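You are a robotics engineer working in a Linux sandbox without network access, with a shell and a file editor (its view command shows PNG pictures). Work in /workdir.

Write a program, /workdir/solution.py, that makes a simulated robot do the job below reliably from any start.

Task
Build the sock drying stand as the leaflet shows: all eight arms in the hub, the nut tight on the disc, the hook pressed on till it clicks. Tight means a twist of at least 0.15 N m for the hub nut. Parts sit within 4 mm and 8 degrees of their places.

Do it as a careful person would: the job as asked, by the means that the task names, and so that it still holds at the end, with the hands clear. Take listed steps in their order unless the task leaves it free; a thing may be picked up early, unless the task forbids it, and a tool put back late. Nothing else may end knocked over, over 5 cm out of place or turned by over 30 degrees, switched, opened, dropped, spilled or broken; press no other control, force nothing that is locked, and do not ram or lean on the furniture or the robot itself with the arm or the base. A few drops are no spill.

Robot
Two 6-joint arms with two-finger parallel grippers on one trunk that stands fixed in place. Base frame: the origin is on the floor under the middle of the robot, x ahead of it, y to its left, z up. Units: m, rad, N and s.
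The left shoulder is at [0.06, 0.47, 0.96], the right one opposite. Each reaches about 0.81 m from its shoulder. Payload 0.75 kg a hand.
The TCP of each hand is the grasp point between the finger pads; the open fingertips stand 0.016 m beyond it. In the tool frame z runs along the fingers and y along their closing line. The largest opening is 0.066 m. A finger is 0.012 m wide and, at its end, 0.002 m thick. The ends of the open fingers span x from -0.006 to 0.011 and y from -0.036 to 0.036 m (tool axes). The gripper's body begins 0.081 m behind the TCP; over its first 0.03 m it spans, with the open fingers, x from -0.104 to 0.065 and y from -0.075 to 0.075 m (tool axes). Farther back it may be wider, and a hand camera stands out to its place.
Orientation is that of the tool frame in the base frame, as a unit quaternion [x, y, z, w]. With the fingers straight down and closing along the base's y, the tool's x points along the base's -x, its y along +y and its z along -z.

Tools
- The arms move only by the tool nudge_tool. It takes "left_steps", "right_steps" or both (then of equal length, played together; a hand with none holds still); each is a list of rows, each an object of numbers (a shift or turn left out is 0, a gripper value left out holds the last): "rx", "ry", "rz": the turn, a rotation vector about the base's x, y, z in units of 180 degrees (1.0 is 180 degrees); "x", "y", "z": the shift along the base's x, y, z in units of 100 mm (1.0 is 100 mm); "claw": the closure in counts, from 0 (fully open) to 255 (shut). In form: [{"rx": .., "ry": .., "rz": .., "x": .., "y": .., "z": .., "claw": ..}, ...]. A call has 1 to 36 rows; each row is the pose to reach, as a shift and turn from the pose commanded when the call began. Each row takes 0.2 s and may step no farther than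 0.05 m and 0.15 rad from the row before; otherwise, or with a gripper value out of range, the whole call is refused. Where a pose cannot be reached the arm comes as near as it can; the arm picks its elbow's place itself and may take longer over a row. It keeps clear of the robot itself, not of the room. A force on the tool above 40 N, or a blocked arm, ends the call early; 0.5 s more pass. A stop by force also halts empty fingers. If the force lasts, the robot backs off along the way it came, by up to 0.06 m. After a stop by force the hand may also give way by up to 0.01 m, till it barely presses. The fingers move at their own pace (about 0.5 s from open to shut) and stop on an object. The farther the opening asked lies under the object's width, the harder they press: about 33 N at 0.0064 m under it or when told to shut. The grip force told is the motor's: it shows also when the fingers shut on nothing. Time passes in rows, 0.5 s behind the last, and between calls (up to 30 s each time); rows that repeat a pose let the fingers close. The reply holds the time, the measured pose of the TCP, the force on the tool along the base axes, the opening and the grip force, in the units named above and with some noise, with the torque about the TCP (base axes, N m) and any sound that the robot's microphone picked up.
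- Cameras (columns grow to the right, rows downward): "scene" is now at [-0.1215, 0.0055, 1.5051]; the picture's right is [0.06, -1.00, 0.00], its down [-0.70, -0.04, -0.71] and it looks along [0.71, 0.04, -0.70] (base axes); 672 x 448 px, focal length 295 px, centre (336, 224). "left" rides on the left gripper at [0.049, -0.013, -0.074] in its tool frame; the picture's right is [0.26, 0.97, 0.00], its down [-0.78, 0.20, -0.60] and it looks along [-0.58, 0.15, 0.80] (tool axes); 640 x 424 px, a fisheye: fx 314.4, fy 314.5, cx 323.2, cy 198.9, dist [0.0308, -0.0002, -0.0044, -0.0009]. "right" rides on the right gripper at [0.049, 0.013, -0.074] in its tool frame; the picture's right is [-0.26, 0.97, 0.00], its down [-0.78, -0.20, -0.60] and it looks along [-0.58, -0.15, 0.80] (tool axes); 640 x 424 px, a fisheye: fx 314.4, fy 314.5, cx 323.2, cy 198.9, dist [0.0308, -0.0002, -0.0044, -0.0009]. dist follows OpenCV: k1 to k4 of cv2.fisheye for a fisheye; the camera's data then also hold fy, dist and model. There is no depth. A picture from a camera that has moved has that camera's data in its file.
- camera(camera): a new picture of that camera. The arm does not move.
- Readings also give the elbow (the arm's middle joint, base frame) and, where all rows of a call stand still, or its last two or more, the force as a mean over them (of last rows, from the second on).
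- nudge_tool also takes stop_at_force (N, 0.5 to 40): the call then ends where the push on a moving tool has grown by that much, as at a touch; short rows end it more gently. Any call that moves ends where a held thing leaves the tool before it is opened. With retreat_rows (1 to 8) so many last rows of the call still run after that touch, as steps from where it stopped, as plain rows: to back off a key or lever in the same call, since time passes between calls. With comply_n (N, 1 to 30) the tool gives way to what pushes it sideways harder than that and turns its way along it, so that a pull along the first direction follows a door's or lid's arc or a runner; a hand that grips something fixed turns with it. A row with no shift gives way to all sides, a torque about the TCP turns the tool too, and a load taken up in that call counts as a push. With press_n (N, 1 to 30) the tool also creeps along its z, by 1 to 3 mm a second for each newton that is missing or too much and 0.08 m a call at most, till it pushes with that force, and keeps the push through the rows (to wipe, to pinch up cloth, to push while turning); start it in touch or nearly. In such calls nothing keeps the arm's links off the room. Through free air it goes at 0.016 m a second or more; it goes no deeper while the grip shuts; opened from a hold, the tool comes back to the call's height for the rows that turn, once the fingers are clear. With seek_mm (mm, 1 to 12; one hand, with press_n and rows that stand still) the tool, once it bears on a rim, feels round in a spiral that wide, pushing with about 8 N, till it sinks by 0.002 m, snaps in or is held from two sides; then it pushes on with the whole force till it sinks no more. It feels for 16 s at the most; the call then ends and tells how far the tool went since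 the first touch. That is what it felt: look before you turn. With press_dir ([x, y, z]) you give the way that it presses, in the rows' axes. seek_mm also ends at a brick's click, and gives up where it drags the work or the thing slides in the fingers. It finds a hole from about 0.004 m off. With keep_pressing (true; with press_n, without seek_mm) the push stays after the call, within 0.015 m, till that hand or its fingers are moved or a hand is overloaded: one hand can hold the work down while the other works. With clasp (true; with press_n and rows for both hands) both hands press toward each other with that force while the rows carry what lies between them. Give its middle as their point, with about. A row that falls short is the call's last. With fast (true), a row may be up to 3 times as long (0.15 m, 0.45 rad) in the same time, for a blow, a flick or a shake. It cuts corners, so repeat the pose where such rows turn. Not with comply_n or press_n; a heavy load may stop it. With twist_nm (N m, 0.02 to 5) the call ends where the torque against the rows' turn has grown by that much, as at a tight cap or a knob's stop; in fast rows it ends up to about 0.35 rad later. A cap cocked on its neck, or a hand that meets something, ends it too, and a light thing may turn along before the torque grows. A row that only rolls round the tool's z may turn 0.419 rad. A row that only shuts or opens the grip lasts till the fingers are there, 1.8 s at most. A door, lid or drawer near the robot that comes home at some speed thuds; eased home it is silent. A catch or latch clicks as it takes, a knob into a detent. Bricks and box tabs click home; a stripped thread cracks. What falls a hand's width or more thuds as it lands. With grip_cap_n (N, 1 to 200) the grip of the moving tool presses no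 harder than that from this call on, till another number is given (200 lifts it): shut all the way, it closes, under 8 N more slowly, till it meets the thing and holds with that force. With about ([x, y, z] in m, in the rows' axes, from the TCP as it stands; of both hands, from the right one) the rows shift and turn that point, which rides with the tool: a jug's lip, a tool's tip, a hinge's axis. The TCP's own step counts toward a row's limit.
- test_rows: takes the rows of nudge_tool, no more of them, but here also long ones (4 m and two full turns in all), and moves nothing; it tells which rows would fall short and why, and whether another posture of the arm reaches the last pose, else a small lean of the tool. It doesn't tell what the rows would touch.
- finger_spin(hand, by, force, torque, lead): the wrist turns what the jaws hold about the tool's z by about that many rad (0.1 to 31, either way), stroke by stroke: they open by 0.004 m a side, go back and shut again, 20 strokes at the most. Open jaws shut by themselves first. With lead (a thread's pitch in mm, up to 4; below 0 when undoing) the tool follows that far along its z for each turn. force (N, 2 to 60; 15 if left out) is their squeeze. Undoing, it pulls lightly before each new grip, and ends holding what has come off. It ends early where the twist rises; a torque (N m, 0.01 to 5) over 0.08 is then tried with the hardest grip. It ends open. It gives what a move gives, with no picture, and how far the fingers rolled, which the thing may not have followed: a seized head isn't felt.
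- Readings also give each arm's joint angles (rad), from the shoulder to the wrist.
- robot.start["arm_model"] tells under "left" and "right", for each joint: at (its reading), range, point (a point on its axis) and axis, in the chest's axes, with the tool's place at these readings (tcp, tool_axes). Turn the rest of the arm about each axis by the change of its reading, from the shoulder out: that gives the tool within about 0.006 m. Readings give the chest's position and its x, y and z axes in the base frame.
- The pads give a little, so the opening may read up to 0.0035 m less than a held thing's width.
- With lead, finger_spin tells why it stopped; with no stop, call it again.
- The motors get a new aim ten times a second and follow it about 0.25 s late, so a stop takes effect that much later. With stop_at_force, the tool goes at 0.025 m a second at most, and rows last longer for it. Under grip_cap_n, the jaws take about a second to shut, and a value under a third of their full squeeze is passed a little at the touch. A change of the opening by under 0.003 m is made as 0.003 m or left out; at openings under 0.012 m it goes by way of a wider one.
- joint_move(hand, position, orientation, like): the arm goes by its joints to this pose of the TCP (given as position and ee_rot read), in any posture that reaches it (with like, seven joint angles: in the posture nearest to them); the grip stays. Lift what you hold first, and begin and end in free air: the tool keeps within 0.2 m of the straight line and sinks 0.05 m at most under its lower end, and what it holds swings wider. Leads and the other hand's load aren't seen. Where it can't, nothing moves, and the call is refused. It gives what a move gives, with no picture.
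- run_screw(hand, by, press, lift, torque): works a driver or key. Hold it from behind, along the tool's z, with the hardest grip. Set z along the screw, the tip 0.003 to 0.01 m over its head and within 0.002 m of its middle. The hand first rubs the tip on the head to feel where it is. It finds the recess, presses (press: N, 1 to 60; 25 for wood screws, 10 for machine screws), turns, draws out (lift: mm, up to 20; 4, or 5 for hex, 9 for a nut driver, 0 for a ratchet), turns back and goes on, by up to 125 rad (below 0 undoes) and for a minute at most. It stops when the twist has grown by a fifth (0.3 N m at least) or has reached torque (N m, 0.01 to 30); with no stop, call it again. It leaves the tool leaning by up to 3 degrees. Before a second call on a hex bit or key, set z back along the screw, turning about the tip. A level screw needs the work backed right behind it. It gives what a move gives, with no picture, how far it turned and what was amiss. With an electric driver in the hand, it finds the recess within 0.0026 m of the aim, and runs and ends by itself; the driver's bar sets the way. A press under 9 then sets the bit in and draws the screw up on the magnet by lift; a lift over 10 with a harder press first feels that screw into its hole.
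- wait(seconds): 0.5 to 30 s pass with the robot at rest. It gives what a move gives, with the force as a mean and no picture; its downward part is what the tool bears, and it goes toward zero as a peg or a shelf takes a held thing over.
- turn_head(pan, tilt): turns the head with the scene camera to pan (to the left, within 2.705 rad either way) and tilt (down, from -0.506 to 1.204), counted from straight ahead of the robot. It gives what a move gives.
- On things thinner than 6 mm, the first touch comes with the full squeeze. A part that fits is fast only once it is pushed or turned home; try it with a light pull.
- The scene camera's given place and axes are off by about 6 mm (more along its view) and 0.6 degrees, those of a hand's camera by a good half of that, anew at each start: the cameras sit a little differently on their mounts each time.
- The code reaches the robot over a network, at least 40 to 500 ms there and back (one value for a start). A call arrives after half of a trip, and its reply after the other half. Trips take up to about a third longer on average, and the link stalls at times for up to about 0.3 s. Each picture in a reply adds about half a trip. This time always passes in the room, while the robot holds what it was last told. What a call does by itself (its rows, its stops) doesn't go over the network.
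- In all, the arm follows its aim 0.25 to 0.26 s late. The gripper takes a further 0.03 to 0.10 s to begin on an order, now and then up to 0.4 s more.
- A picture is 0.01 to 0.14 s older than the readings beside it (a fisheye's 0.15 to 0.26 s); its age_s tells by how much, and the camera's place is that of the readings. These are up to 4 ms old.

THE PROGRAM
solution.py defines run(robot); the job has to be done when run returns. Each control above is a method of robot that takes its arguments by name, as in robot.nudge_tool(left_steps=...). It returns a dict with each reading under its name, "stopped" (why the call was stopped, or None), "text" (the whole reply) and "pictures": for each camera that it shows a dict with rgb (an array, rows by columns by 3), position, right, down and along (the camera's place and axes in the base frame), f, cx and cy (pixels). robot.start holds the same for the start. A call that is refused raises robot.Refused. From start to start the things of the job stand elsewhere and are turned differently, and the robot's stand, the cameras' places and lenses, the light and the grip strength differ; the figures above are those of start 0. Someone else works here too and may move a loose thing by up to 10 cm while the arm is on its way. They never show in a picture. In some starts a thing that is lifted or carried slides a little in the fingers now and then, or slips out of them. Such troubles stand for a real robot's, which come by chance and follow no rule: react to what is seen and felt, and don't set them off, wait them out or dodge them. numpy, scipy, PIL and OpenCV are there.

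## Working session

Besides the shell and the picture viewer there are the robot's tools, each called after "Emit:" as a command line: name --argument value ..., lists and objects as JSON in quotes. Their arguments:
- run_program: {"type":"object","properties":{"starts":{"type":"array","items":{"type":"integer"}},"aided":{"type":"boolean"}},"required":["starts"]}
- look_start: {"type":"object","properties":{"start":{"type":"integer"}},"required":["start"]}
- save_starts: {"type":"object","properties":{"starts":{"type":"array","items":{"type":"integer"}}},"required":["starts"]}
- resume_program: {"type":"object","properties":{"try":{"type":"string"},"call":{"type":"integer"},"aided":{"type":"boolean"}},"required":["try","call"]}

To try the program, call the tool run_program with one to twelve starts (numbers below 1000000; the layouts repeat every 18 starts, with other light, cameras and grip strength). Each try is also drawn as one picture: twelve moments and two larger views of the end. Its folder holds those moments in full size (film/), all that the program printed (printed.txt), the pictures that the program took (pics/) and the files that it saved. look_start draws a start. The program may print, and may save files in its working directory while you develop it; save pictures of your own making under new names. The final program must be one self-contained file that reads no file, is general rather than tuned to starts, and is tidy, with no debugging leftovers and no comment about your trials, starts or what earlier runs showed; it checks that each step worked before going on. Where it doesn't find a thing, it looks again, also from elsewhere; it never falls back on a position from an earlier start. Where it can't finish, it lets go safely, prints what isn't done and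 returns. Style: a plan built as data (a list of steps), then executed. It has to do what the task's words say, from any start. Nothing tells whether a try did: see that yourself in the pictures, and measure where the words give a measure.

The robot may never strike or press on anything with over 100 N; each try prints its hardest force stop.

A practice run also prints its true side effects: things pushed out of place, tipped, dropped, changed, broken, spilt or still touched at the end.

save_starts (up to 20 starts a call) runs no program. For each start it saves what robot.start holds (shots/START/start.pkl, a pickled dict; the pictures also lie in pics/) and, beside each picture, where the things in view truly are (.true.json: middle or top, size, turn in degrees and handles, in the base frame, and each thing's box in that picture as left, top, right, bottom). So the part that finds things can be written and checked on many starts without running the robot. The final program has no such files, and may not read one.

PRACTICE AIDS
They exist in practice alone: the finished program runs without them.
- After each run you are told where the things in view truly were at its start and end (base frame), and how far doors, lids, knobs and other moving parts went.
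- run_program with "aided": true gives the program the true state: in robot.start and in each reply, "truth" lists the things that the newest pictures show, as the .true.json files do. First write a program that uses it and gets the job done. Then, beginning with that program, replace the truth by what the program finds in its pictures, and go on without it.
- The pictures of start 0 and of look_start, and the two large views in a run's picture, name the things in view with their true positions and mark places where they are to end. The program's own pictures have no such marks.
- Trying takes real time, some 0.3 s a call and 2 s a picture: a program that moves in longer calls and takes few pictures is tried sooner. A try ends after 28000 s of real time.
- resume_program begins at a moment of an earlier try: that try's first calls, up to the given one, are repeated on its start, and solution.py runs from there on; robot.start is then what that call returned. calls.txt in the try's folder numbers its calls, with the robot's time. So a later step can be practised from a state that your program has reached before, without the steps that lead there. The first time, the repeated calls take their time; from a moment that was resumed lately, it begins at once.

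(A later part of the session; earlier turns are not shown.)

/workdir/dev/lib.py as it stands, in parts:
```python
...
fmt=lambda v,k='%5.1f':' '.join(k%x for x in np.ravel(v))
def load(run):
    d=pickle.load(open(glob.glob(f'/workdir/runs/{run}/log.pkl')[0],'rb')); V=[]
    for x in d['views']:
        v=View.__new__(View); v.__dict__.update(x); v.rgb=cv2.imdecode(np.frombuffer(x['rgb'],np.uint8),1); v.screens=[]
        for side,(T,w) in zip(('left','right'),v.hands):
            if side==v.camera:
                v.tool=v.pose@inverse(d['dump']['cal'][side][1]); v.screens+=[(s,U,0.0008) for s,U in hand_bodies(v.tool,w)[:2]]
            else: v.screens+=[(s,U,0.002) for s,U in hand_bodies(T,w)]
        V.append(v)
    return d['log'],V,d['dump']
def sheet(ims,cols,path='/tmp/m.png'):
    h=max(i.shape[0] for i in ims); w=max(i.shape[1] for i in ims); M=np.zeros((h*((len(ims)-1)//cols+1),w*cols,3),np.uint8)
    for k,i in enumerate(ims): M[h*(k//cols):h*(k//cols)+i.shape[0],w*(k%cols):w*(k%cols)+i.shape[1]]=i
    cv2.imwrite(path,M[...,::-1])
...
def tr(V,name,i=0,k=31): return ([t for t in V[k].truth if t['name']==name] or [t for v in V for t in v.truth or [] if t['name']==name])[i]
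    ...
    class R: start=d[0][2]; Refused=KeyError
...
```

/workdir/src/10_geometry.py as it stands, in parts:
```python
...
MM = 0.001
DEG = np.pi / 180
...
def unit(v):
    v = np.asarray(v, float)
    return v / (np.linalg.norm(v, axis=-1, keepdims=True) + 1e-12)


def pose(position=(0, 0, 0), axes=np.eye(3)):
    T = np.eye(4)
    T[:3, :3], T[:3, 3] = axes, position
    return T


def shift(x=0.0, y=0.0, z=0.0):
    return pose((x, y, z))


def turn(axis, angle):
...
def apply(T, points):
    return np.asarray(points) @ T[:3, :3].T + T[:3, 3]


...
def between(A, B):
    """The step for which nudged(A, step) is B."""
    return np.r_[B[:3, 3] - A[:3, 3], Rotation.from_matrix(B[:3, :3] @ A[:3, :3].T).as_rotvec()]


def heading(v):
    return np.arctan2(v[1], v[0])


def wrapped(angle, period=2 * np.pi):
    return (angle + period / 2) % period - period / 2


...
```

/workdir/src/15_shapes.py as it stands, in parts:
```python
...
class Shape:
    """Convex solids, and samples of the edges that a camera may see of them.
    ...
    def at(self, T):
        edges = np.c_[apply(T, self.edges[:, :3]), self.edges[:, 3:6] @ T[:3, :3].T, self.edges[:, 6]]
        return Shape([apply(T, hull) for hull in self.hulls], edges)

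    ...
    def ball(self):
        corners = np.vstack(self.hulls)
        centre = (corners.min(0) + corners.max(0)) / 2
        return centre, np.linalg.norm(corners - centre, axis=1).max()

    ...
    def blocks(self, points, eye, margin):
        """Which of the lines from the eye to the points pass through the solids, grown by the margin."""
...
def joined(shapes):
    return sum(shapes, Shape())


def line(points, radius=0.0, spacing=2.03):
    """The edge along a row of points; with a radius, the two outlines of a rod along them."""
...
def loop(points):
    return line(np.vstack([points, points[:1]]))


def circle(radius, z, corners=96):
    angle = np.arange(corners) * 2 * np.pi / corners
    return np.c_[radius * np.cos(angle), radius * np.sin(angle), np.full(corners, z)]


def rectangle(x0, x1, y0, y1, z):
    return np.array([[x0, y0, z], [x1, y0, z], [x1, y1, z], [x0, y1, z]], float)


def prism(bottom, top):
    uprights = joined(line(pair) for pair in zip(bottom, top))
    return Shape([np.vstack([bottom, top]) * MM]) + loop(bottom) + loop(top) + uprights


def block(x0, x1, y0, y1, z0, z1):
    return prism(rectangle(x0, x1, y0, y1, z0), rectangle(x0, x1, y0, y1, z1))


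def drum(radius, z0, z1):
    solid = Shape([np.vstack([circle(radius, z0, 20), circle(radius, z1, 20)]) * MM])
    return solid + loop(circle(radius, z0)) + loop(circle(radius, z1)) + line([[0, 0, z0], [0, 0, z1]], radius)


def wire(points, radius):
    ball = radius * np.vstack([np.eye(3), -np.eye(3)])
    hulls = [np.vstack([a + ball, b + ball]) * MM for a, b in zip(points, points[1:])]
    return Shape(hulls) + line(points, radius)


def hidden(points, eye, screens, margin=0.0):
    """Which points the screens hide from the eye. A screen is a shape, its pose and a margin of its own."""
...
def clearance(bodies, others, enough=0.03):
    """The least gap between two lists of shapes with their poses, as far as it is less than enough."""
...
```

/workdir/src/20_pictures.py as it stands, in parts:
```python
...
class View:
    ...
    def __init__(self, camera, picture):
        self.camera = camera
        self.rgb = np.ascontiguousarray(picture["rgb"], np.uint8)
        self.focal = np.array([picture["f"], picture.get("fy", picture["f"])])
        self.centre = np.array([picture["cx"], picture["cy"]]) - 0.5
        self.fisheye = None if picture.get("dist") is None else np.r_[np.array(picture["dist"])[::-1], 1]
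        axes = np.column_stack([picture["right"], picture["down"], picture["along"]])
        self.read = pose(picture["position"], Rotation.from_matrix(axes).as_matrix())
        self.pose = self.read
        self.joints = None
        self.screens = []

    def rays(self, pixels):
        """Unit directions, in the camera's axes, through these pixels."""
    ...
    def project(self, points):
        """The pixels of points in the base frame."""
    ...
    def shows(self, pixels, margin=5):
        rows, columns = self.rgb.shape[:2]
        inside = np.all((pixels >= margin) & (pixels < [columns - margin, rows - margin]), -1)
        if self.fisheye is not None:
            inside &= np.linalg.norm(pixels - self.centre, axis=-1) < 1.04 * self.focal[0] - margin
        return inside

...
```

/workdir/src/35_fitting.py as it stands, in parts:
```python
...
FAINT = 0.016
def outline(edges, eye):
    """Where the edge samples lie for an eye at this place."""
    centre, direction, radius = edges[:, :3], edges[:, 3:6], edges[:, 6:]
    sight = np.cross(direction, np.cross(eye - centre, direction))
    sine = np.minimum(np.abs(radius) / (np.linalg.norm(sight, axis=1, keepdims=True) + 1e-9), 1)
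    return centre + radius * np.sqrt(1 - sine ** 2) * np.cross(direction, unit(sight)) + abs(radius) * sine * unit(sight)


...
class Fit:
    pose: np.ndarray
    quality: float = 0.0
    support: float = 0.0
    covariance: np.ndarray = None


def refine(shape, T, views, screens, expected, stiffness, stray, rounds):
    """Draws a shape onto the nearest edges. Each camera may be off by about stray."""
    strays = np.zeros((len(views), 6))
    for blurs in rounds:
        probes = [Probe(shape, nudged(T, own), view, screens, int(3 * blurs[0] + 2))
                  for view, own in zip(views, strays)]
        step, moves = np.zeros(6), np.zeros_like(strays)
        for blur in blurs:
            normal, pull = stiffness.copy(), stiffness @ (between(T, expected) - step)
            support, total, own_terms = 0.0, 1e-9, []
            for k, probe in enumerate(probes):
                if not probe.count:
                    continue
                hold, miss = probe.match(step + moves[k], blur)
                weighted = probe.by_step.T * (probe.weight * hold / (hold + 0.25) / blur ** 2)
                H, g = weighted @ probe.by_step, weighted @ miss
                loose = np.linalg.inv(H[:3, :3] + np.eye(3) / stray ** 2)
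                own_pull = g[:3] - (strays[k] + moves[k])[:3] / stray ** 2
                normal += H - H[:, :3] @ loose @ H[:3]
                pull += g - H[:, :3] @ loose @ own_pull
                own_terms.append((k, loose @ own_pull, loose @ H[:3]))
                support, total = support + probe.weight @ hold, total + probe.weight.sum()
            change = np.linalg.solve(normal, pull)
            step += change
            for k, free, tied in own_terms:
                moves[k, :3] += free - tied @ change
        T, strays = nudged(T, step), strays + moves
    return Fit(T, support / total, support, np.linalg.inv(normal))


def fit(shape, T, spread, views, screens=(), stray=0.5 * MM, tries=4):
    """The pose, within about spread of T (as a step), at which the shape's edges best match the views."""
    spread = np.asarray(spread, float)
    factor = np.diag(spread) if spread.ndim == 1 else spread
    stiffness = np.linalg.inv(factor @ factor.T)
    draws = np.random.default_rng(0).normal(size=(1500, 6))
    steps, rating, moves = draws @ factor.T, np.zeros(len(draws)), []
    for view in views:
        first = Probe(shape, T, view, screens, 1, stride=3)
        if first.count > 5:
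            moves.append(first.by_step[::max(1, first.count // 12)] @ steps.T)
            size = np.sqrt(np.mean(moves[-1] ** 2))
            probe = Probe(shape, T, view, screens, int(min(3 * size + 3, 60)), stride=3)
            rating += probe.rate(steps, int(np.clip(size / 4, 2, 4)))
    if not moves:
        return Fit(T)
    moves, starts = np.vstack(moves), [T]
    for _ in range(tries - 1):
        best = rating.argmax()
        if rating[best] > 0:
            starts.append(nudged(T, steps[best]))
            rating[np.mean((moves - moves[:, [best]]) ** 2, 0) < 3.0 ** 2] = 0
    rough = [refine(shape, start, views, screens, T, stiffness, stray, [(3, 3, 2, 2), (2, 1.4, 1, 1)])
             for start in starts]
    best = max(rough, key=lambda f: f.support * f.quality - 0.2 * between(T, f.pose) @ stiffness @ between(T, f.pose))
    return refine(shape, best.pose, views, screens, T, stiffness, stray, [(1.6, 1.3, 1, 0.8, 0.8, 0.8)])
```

View /tmp/m.png

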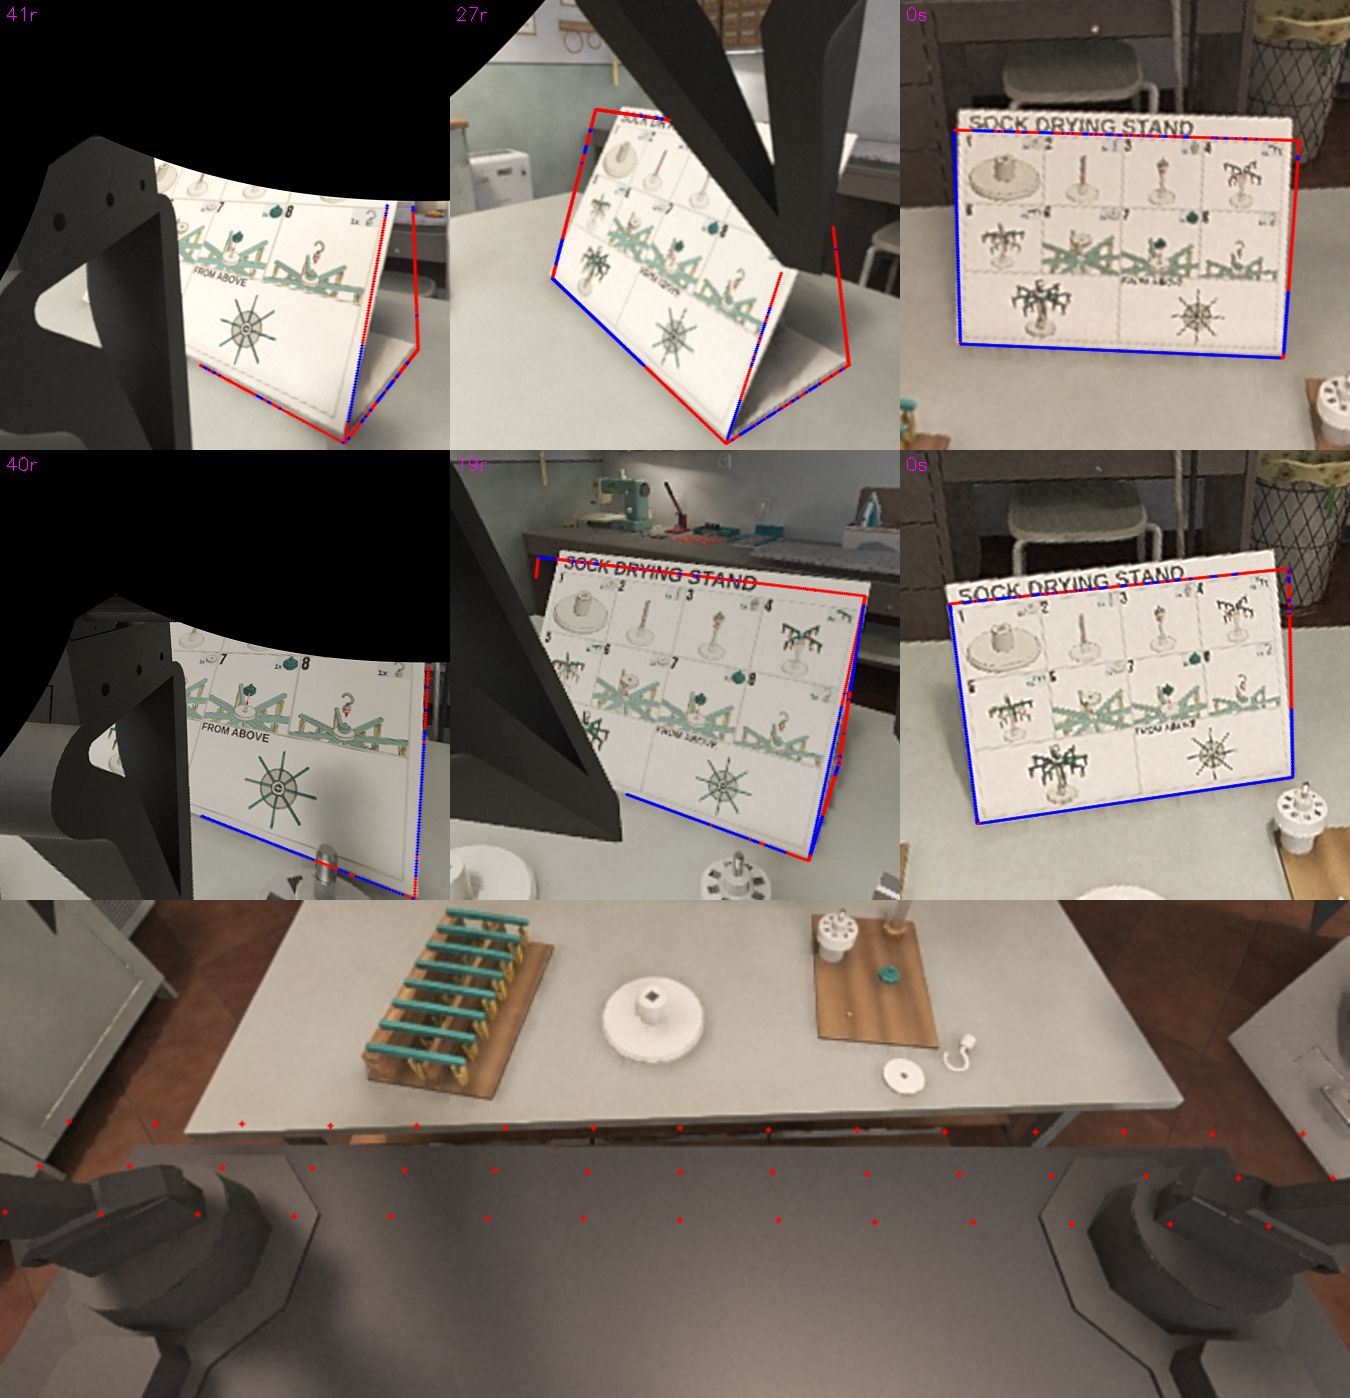

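```bash
cd /workdir && cat > src/18_parts.py <<'E'
# ---------------------------------------------------------------- the things of the job

@dataclasses.dataclass(eq=False)
class Kind:
    """A kind of thing: its shape, how many turns about its z look alike (0: all), and how it may lie."""
    name: str
    shape: Shape
    sides: int
    tilts: tuple = (0,)
    teal: bool = False

    @functools.cached_property
    def rests(self):
        """Its poses at rest on the plane z = 0, with its middle over the origin."""
        turned = [turn("x", tilt * DEG) @ pose(-self.shape.ball[0]) for tilt in self.tilts]
        return [shift(z=-apply(T, self.shape.cloud)[:, 2].min()) @ T for T in turned]


def square(half, z):
    return rectangle(-half, half, -half, half, z)


def around(shape, count):
    return joined(shape.at(turn("z", 2 * np.pi * k / count)) for k in range(count))


def cone(radius0, z0, radius1, z1):
    return Shape([np.vstack([circle(radius0, z0, 20), circle(radius1, z1, 20)]) * MM]) + loop(circle(radius1, z1))


def plate(corners, half_width):
    """A flat piece in the plane y = 0, from its corners (x, z)."""
    return prism(*(np.insert(np.array(corners, float), 1, y, 1) for y in (-half_width, half_width)))


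def lobes(z):
    return circle(1, z, 32) * np.c_[np.tile([[15.4], [14.9], [14.4], [14.9]], (8, 2)), np.ones(32)]


def peg(x):
    return plate([(x - 4.2, -48), (x + 4.2, -48), (x + 7.6, -6), (x - 7.6, -6)], 3.9)


BOW = [[15.1 * np.cos(a), 0, 43 + 15.1 * np.sin(a)] for a in np.linspace(-42, 190, 13) * DEG]
BAR = plate([(-4.9, 0), (126.5, 3.4), (126.5, 13.6), (-4.9, 13.6)], 3.9) + block(-4.4, 4.4, -3.3, 3.3, -17, 0)
HUB_SOCKET = loop(square(8.1, 0))

FOOT = Kind("foot", drum(75.3, 0, 9.5) + cone(75.3, 9.5, 71.4, 16) + drum(20, 16, 61) + loop(square(8.05, 61)), 4)
POLE = Kind("pole", prism(square(6.3, 0), square(7.9, 2.5)) + block(-7.9, 7.9, -7.9, 7.9, 2.5, 147.5)
            + prism(square(7.9, 147.5), square(6.3, 150)), 4, (0, 90))
HUB = Kind("hub", drum(19, 0, 38) + drum(29, 38, 61.4) + drum(11, 61.4, 75) + drum(3.8, 75, 96.3) + HUB_SOCKET
           + around(loop(rectangle(14.75, 24.05, -3.7, 3.7, 61.4)), 8), 4, (0, 76, 90))
PEG_ARM = Kind("arm", BAR + peg(56) + peg(114.3), 1, (90, -90), teal=True)
DISC = Kind("disc", drum(26.9, 0.3, 9.6) + loop(circle(4.5, 0.3)) + loop(circle(4.5, 9.6)), 0)
NUT = Kind("nut", drum(11, 0, 5.5) + Shape([np.vstack([circle(15, 5.5, 8), circle(15, 14.3, 8), circle(11, 16, 8)]) * MM])
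           + loop(lobes(5.5)) + loop(lobes(14.3)) + line([[0, 0, 5.5], [0, 0, 14.3]], 15.1)
           + drum(10.9, 16, 18.8) + drum(3.3, 18.8, 28.2), 8, (0, 90, 132), teal=True)
HOOK = Kind("hook", drum(8.9, 0, 16.4) + cone(8.9, 16.4, 6.8, 18) + loop(circle(3.9, 0))
            + wire(np.array([[0, 0, 18], [0, 0, 25.4]] + BOW), 2.65), 1, (98, -98, 0))
RACK = Kind("arm board", block(-90, 90, -140, 140, 0, 6) + block(-77.5, -53.5, -138, 138, 6, 62)
            + block(14, 24, -139, 139, 6, 62), 1)
BOARD = Kind("hub board", block(-85, 85, -125, 125, 0, 8) + drum(18, 8, 28).at(shift(0.045, 0.09))
             + drum(3, 8, 16).at(shift(-0.045, -0.085)), 1)
LEAFLET = Kind("leaflet", plate([(-96, 0), (45, 265), (47, 0)], 210), 1)

RACK_SLOTS = [shift(-0.0653, 0.036 * (k - 3.5), 0.062) for k in range(8)]
CUP = shift(0.045, 0.09, 0.008)


E
cat > src/40_search.py <<'E'
# ---------------------------------------------------------------- searching the table

CELL, LAYER = 3 * MM, 6 * MM
WORK_AREA = np.array([[0.15, -0.72], [0.93, 0.66]])
PAIRS = np.triu_indices(3)


def screened(view, screens, step=8):
    """Which pixels show nothing of the table, since they lie outside the lens or on one of the screens."""
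    rows, columns = view.rgb.shape[:2]
    pixels = np.stack(np.meshgrid(np.arange(columns // step), np.arange(rows // step)), -1) * step + (step - 1) / 2
    far = apply(view.pose, 2 * view.rays(pixels)).reshape(-1, 3)
    blind = hidden(far, view.pose[:3, 3], screens, 3 * MM).reshape(pixels.shape[:2]) | ~view.shows(pixels)
    return cv2.resize(blind.astype(np.float32), (columns, rows)) > 0.2


def edge_directions(view):
    """A picture at half size of which directions in space the edges allow, and of where it shows the room."""
    x, y = (1e-4 * slope.astype(np.float32) for slope in view.slopes)
    xx, xy, yy = (cv2.GaussianBlur((a * b).mean(2), (0, 0), 1.3)[::2, ::2] for a, b in ((x, x), (x, y), (y, y)))
    clear = ~screened(view, view.screens)[::2, ::2]
    strength = clear * np.hypot(xx - yy, 2 * xy) / (xx + yy + FAINT ** 2)
    angle = np.arctan2(2 * xy, xx - yy) / 2
    pixels = 2.0 * np.stack(np.meshgrid(*map(np.arange, xx.shape[::-1])), -1)
    ray = view.rays(pixels) @ view.pose[:3, :3].T
    across = unit(view.rays(pixels + np.stack([np.cos(angle), np.sin(angle)], -1)) @ view.pose[:3, :3].T - ray)
    along = np.cross(ray, across)
    i, j = PAIRS
    tensor = strength[..., None] * (along[..., i] * along[..., j] - across[..., i] * across[..., j])
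    return tensor[..., :3].astype(np.float32), np.dstack([tensor[..., 3:], clear]).astype(np.float32)


def template(shape, count=70):
    """Some of the edge samples that are seen from above: points and directions."""
    samples = []
    for eye in circle(0.2, 0.33, 5) + shape.ball[0]:
        points = outline(shape.edges, eye)
        samples.append(np.c_[points, shape.edges[:, 3:6]][~shape.blocks(points, eye, -0.15 * MM)])
    samples = np.vstack(samples)
    return np.random.default_rng(0).permutation(samples[samples[:, 2] < 0.16])[:count]


class Relief:
    """The edges that the views agree on, in level layers over an area."""

    def __init__(self, views, area=WORK_AREA):
        self.views, self.origin = views, area[0]
        self.size = np.ceil((area[1] - area[0]) / CELL / 4).astype(int) * 4
        self.pictures = [edge_directions(view) for view in views]
        self.layer = functools.cache(self.layer)

    def overlays(self, z):
        """For each view: the pixel of each cell at this height, and how well the view resolves it."""
        x, y = ((np.arange(-1, n // 4 + 1) * 4 + 1.5) * CELL + start for n, start in zip(self.size, self.origin))
        points = np.stack(np.broadcast_arrays(x[:, None], y, z), -1)
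        for view in self.views:
            distance = np.linalg.norm(points - view.pose[:3, 3], axis=2)
            coarse = np.dstack([view.project(points), np.minimum(0.3 / distance, 1) ** 2]).astype(np.float32)
            fine = cv2.resize(coarse, None, fx=4, fy=4)[4:-4, 4:-4]
            yield fine[..., :2].copy(), fine[..., 2:]

    def layer(self, number):
        total = 0
        for halves, (pixels, weight) in zip(self.pictures, self.overlays(number * LAYER)):
            total += weight * np.dstack([cv2.remap(half, pixels / 2, None, cv2.INTER_LINEAR) for half in halves])
        return total[..., :6] / (total[..., 6:] + 0.08)

    def rate(self, samples, T):
        """How well a template at this pose, shifted to each cell, matches the edges."""
        rating = np.zeros(self.size, np.float32)
        cells = np.rint(apply(T, samples[:, :3]) / [CELL, CELL, LAYER]).astype(int)
        for (i, j, k), direction in zip(cells, samples[:, 3:] @ T[:3, :3].T):
            form = (np.outer(direction, direction) * (2 - np.eye(3)))[PAIRS].astype(np.float32)
            here, there = (tuple(slice(max(0, s * d), max(0, n + s * d)) for d, n in zip((i, j), self.size))
                           for s in (-1, 1))
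            rating[here] += self.layer(int(k))[there] @ form
        return rating / len(samples)

    def guesses(self, kind, heights, places=4, each=3):
        """Likely poses of a thing at rest at one of these heights: a few at each of a few places."""
        period = 2 * np.pi / max(kind.sides, 1)
        turns = int(period * min(kind.shape.ball[1], 0.12) / (6 * MM)) + 2 if kind.sides else 1
        peaks = []
        for rest in kind.rests:
            samples = template(kind.shape.at(rest))
            for z, yaw in itertools.product(heights, np.arange(turns) * period / turns):
                rating = self.rate(samples, shift(z=z) @ turn("z", yaw))
                for _ in range(places):
                    _, best, _, cell = cv2.minMaxLoc(rating)
                    where = self.origin + CELL * np.array(cell[::-1])
                    peaks.append((best, where, shift(*where, z) @ turn("z", yaw) @ rest))
                    cv2.circle(rating, cell, 8, -1, -1)
        groups = []
        for _, where, T in sorted(peaks, key=lambda peak: -peak[0]):
            group = next((poses for centre, poses in groups if np.linalg.norm(where - centre) < 0.024), None)
            if group is None:
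                groups.append((where, [T]))
            elif len(group) < each and all(np.linalg.norm(between(T, U)[3:]) > period / 5 for U in group):
                group.append(T)
        return [T for _, poses in groups[:places] for T in poses]

    def table_top(self, z, spot):
        """The outline of the table, by the colour that it has around this spot."""
        votes, total = np.zeros(self.size), np.zeros(self.size)
        cells = np.stack(np.meshgrid(*map(np.arange, self.size), indexing="ij"), -1) * CELL + self.origin
        ring = np.abs(np.linalg.norm(cells - spot[:2], axis=2) - 0.13) < 0.04
        for view, (pixels, weight) in zip(self.views, self.overlays(z)):
            colour = np.log(cv2.remap(cv2.blur(view.rgb, (3, 3)), pixels, None, cv2.INTER_LINEAR) + 10.0)
            seen = cv2.remap(1 - screened(view, view.screens).astype(np.uint8), pixels, None, cv2.INTER_NEAREST) > 0
            if (seen & ring).sum() > 0.3 * ring.sum():
                change = colour - np.median(colour[seen & ring], 0)
                votes += weight[..., 0] * seen * (change.std(2) < 0.07) * (change.mean(2) > -0.45)
                total += weight[..., 0] * seen
        bare = cv2.morphologyEx((votes > 0.6 * total).astype(np.uint8), cv2.MORPH_OPEN, np.ones((7, 7), np.uint8))
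        patches = cv2.connectedComponents(bare)[1]
        points = cells[patches == np.bincount(patches[bare > 0]).argmax()]
        return points[ConvexHull(points).vertices]


def best_views(views, point, count=7):
    """The nearest views that show this point."""
    showing = [view for view in views if view.shows(view.project(point), 15)
               and not hidden(point[None], view.pose[:3, 3], view.screens)[0]]
    return sorted(showing, key=lambda view: np.linalg.norm(view.pose[:3, 3] - point))[:count]


def teal_share(kind, T, views, screens):
    """How much of the thing's first solid looks teal."""
    hull = kind.shape.hulls[0]
    mixes = np.random.default_rng(0).dirichlet(np.full(len(hull), 3 / len(hull)), 40)
    points, marks = apply(T, mixes @ hull), [np.zeros(1)]
    for view in views:
        pixels = view.project(points)
        seen = view.shows(pixels) & ~hidden(points, view.pose[:3, 3], view.screens + list(screens))
        red, green, blue = view.rgb[tuple(np.rint(pixels[seen]).astype(int).T[::-1])].T.astype(float)
        marks.append((green > 1.25 * red + 5) & (blue > 1.1 * red))
    return np.concatenate(marks).mean()


def search(kind, relief, heights, others):
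    """The best fit of a thing that rests somewhere in the relief, clear of the other things."""
    screens = [(shape, T, -0.5 * MM) for shape, T in others]
    middle, radius = kind.shape.ball
    centred = kind.shape.at(pose(-middle))
    lean = min(0.1, 0.1 * (0.04 / radius) ** 2)
    spread = [3 * MM] * 3 + [lean, lean, 5 * MM / radius if kind.sides else 0.001]
    best = Fit(None)
    for T in relief.guesses(kind, heights):
        if clearance([(kind.shape, T)], others, 0) < -7 * MM:
            continue
        views = best_views(relief.views, apply(T, middle))
        found = fit(centred, T @ pose(middle), spread, views, screens, tries=3)
        found.pose = found.pose @ pose(-middle)
        if found.merit > best.merit and (teal_share(kind, found.pose, views, screens) > 0.5) == kind.teal:
            best = found
    return best


E
python3 - <<'E'
s=open('src/35_fitting.py').read()
s=s.replace('''    covariance: np.ndarray = None
''','''    covariance: np.ndarray = None
    strays: np.ndarray = None

    @property
    def merit(self):
        """The share of its edges that were found, marked down where they are few."""
        return self.quality * self.support / (self.support + 8)
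''')
s=s.replace("def refine(shape, T, views, screens, expected, stiffness, stray, rounds):","def refine(shape, T, views, screens, expected, stiffness, rounds):").replace("Each camera may be off by about stray.","Each camera may stray a little from its place.")
s=s.replace("np.eye(3) / stray ** 2","np.eye(3) / views[k].stray ** 2").replace("[:3] / stray ** 2","[:3] / views[k].stray ** 2").replace("np.linalg.inv(normal))\n","np.linalg.inv(normal), strays[:, :3])\n")
s=s.replace("screens=(), stray=0.5 * MM, tries=4","screens=(), tries=4").replace("stiffness, stray, [","stiffness, [")
open('src/35_fitting.py','w').write(s)
s=open('src/20_pictures.py').read()
s=s.replace("        self.screens = []\n","        self.screens = []\n        self.stray = 0.5 * MM if self.fisheye is not None else 2 * MM\n")
open('src/20_pictures.py','w').write(s)
s=open('dev/lib.py').read()
s=s.replace("v.screens=[]\n","v.screens=[]; v.stray=0.002 if v.camera=='scene' else 0.0005\n")
open('dev/lib.py','w').write(s)
E
cat > /tmp/a.py <<'E'
exec(open('/workdir/dev/lib.py').read())
FULL=Kind('rack',RACK.shape+joined(PEG_ARM.shape.at(s) for s in RACK_SLOTS),1)
N={FOOT:'sock stand foot',FULL:'arm board',BOARD:'hub board',LEAFLET:'sock stand leaflet',POLE:'square pole',HUB:'sock stand hub',DISC:'locking disc',NUT:'hub nut',HOOK:'sock stand hook'}
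ims=[]
for run in ('007_start3','007_start8'):
    log,V,D=load(run); t0=time.time(); R=Relief(V[:31]); print('relief',time.time()-t0); others=[]; hs=np.arange(0.68,0.82,LAYER)
    for k,n in N.items():
        t0=time.time(); f=search(k,R,hs,others); t=tr(V,n)
        if f.pose is None: print(k.name,'none'); continue
        print(k.name,'m %.2f s %.0f'%(f.merit,f.support),fmt((apply(f.pose,k.shape.ball[0])-t['centre'])*1e3),'yaw %.1f'%(wrapped(heading(f.pose[:,0])-t['yaw']*DEG,2*np.pi/max(1,k.sides))/DEG),'t %.1f'%(time.time()-t0))
        others.append((k.shape,f.pose))
        if k is FOOT: z=f.pose[2,3]; hs=[z]; poly=R.table_top(z,f.pose[:3,3])
        if k is LEAFLET: hs=[z,z+0.008]
    v=V[2]; im=v.rgb.copy(); cv2.polylines(im,[v.project(np.c_[poly,np.full(len(poly),z)]).astype(np.int32)],True,(255,0,0)); ims.append(im)
sheet(ims,2)
E
python3 /tmp/a.py
```

```text
relief 1.7265663146972656
foot m 0.56 s 587   2.2   4.5   1.0 yaw 2.1 t 18.7
rack m 0.58 s 3501  -0.2   4.8   7.9 yaw 0.8 t 18.6
hub board m 0.67 s 409 -78.5 613.0  -0.4 yaw 176.9 t 3.4
leaflet m 0.77 s 573 -19.6   9.1   4.9 yaw 90.7 t 1.9
pole m 0.36 s 196 -319.6 150.9 -85.2 yaw 8.8 t 2.0
hub m 0.62 s 502   3.5   5.0   1.9 yaw -44.5 t 1.9
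disc m 0.75 s 226   4.5   2.9   1.7 yaw -67.0 t 0.5
nut m 0.54 s 201   4.8   4.4   1.5 yaw -22.1 t 1.8
hook m 0.58 s 166   6.4   3.3   1.7 yaw 0.2 t 3.3
relief 1.5790703296661377
foot m 0.57 s 623  -0.8   3.1  -1.1 yaw 5.2 t 15.7
rack m 0.58 s 3806  -4.1   4.7   5.7 yaw -0.2 t 17.3
hub board m 0.59 s 607  -0.2   2.6  -0.1 yaw 0.8 t 2.5
leaflet m 0.72 s 592 -22.7   1.7   2.5 yaw 90.8 t 1.7
pole m 0.35 s 204 -294.4 397.4 -71.3 yaw 0.8 t 1.6
hub m 0.62 s 485   0.8   4.4  -0.3 yaw 0.1 t 1.5
disc m 0.77 s 233  -0.2   2.3  -1.0 yaw -30.0 t 0.4
nut m 0.50 s 166   0.3   3.4  -1.0 yaw 22.2 t 1.6
hook m 0.69 s 194  -0.4   3.5  -0.0 yaw 0.3 t 2.6
```

```bash
cd /workdir && python3 - <<'E'
s=open('src/40_search.py').read()
s=s.replace('''        self.layer = functools.cache(self.layer)
''','''        self.layers, self.explained = {}, np.zeros((0, 3))
''')
s=s.replace('''    def layer(self, number):
        total = 0
        for halves, (pixels, weight) in zip(self.pictures, self.overlays(number * LAYER)):
            total += weight * np.dstack([cv2.remap(half, pixels / 2, None, cv2.INTER_LINEAR) for half in halves])
        return total[..., :6] / (total[..., 6:] + 0.08)
''','''    def layer(self, number):
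        if number not in self.layers:
            total = 0
            for halves, (pixels, weight) in zip(self.pictures, self.overlays(number * LAYER)):
                total += weight * np.dstack([cv2.remap(half, pixels / 2, None, cv2.INTER_LINEAR) for half in halves])
            self.layers[number] = total[..., :6] / (total[..., 6:] + 0.08)
            self.erase(number, self.explained)
        return self.layers[number]

    def erase(self, number, points):
        marks = np.zeros(self.size + 2, np.uint8)
        cells = (points[np.abs(points[:, 2] - number * LAYER) < 2.5 * LAYER, :2] - self.origin) / CELL
        marks[tuple(np.clip(np.rint(cells).astype(int) + 1, 0, self.size + 1).T)] = 1
        self.layers[number][cv2.dilate(marks[1:-1, 1:-1], np.ones((5, 5), np.uint8)) > 0] *= 0.2

    def explain(self, shape, T):
        """Takes out the edges of a thing that has been found."""
        points = apply(T, shape.edges[:, :3])
        self.explained = np.vstack([self.explained, points])
        for number in self.layers:
            self.erase(number, points)
''')
a=s.index("    def guesses("); b=s.index("    def table_top(")
s=s[:a]+'''    def guesses(self, kind, rest, heights, places=3, each=3):
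        """Likely poses of a thing that rests this way at one of these heights: a few at each of a few places."""
        period = 2 * np.pi / (max(kind.sides, 1) if rest[2, 2] > 0.99 else 1)
        turns = int(period * min(kind.shape.ball[1], 0.1) / (6 * MM)) + 2 if kind.sides else 1
        samples, peaks, groups = template(kind.shape.at(rest)), [], []
        for z, yaw in itertools.product(heights, np.arange(turns) * period / turns):
            rating = self.rate(samples, shift(z=z) @ turn("z", yaw))
            for _ in range(places):
                _, best, _, cell = cv2.minMaxLoc(rating)
                peaks.append((best, self.origin + CELL * np.array(cell[::-1]), z, yaw))
                cv2.circle(rating, cell, 8, -1, -1)
        for _, where, z, yaw in sorted(peaks, key=lambda peak: -peak[0]):
            if len(groups) < places and all(np.linalg.norm(where - centre) >= 0.024 for centre, _ in groups):
                groups.append((where, []))
            for centre, yaws in groups:
                apart = all(abs(wrapped(yaw - other, period)) > period / 5 for other in yaws)
                if np.linalg.norm(where - centre) < 0.024 and len(yaws) < each and apart:
                    yaws.append(yaw)
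                    yield shift(*where, z) @ turn("z", yaw) @ rest

'''+s[b:]
s=s.replace("    for T in relief.guesses(kind, heights):","    for T in itertools.chain(*(relief.guesses(kind, rest, heights) for rest in kind.rests)):")
open('src/40_search.py','w').write(s)
E
sed -i 's/        others.append((k.shape,f.pose))/        others.append((k.shape,f.pose)); R.explain(k.shape,f.pose)/' /tmp/a.py; python3 /tmp/a.py
```

```text
relief 1.6629092693328857
foot m 0.56 s 587   2.2   4.5   1.0 yaw 2.1 t 16.7
rack m 0.58 s 3496  -0.2   4.8   7.9 yaw 0.8 t 17.8
hub board m 0.61 s 611   4.2   4.7   1.7 yaw 0.6 t 2.5
leaflet m 0.77 s 573 -19.6   9.0   4.9 yaw 90.7 t 1.5
pole m 0.24 s 94 -75.1 -316.7 -84.4 yaw 10.1 t 3.9
hub m 0.62 s 502   3.5   5.0   1.9 yaw -44.5 t 6.8
disc m 0.75 s 226   4.5   2.9   1.7 yaw -67.0 t 0.3
nut m 0.54 s 201   4.8   4.4   1.5 yaw -22.1 t 2.9
hook m 0.58 s 166   6.4   3.3   1.7 yaw 0.2 t 3.9
relief 1.5912809371948242
foot m 0.57 s 623  -0.8   3.1  -1.1 yaw 5.2 t 15.4
rack m 0.58 s 3809  -4.1   4.7   5.7 yaw -0.2 t 12.0
hub board m 0.59 s 607  -0.1   2.6  -0.1 yaw 0.8 t 2.5
leaflet m 0.72 s 592 -22.7   1.8   2.5 yaw 90.8 t 1.8
pole m 0.31 s 177 -298.7  98.8 -87.7 yaw 0.8 t 4.2
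hub m 0.62 s 485   0.8   4.4  -0.3 yaw 0.1 t 5.0
disc m 0.77 s 233  -0.2   2.3  -1.0 yaw -30.0 t 0.4
nut m 0.50 s 166   0.3   3.4  -1.0 yaw 22.1 t 3.6
hook m 0.69 s 194  -0.4   3.5  -0.0 yaw 0.3 t 4.2
```

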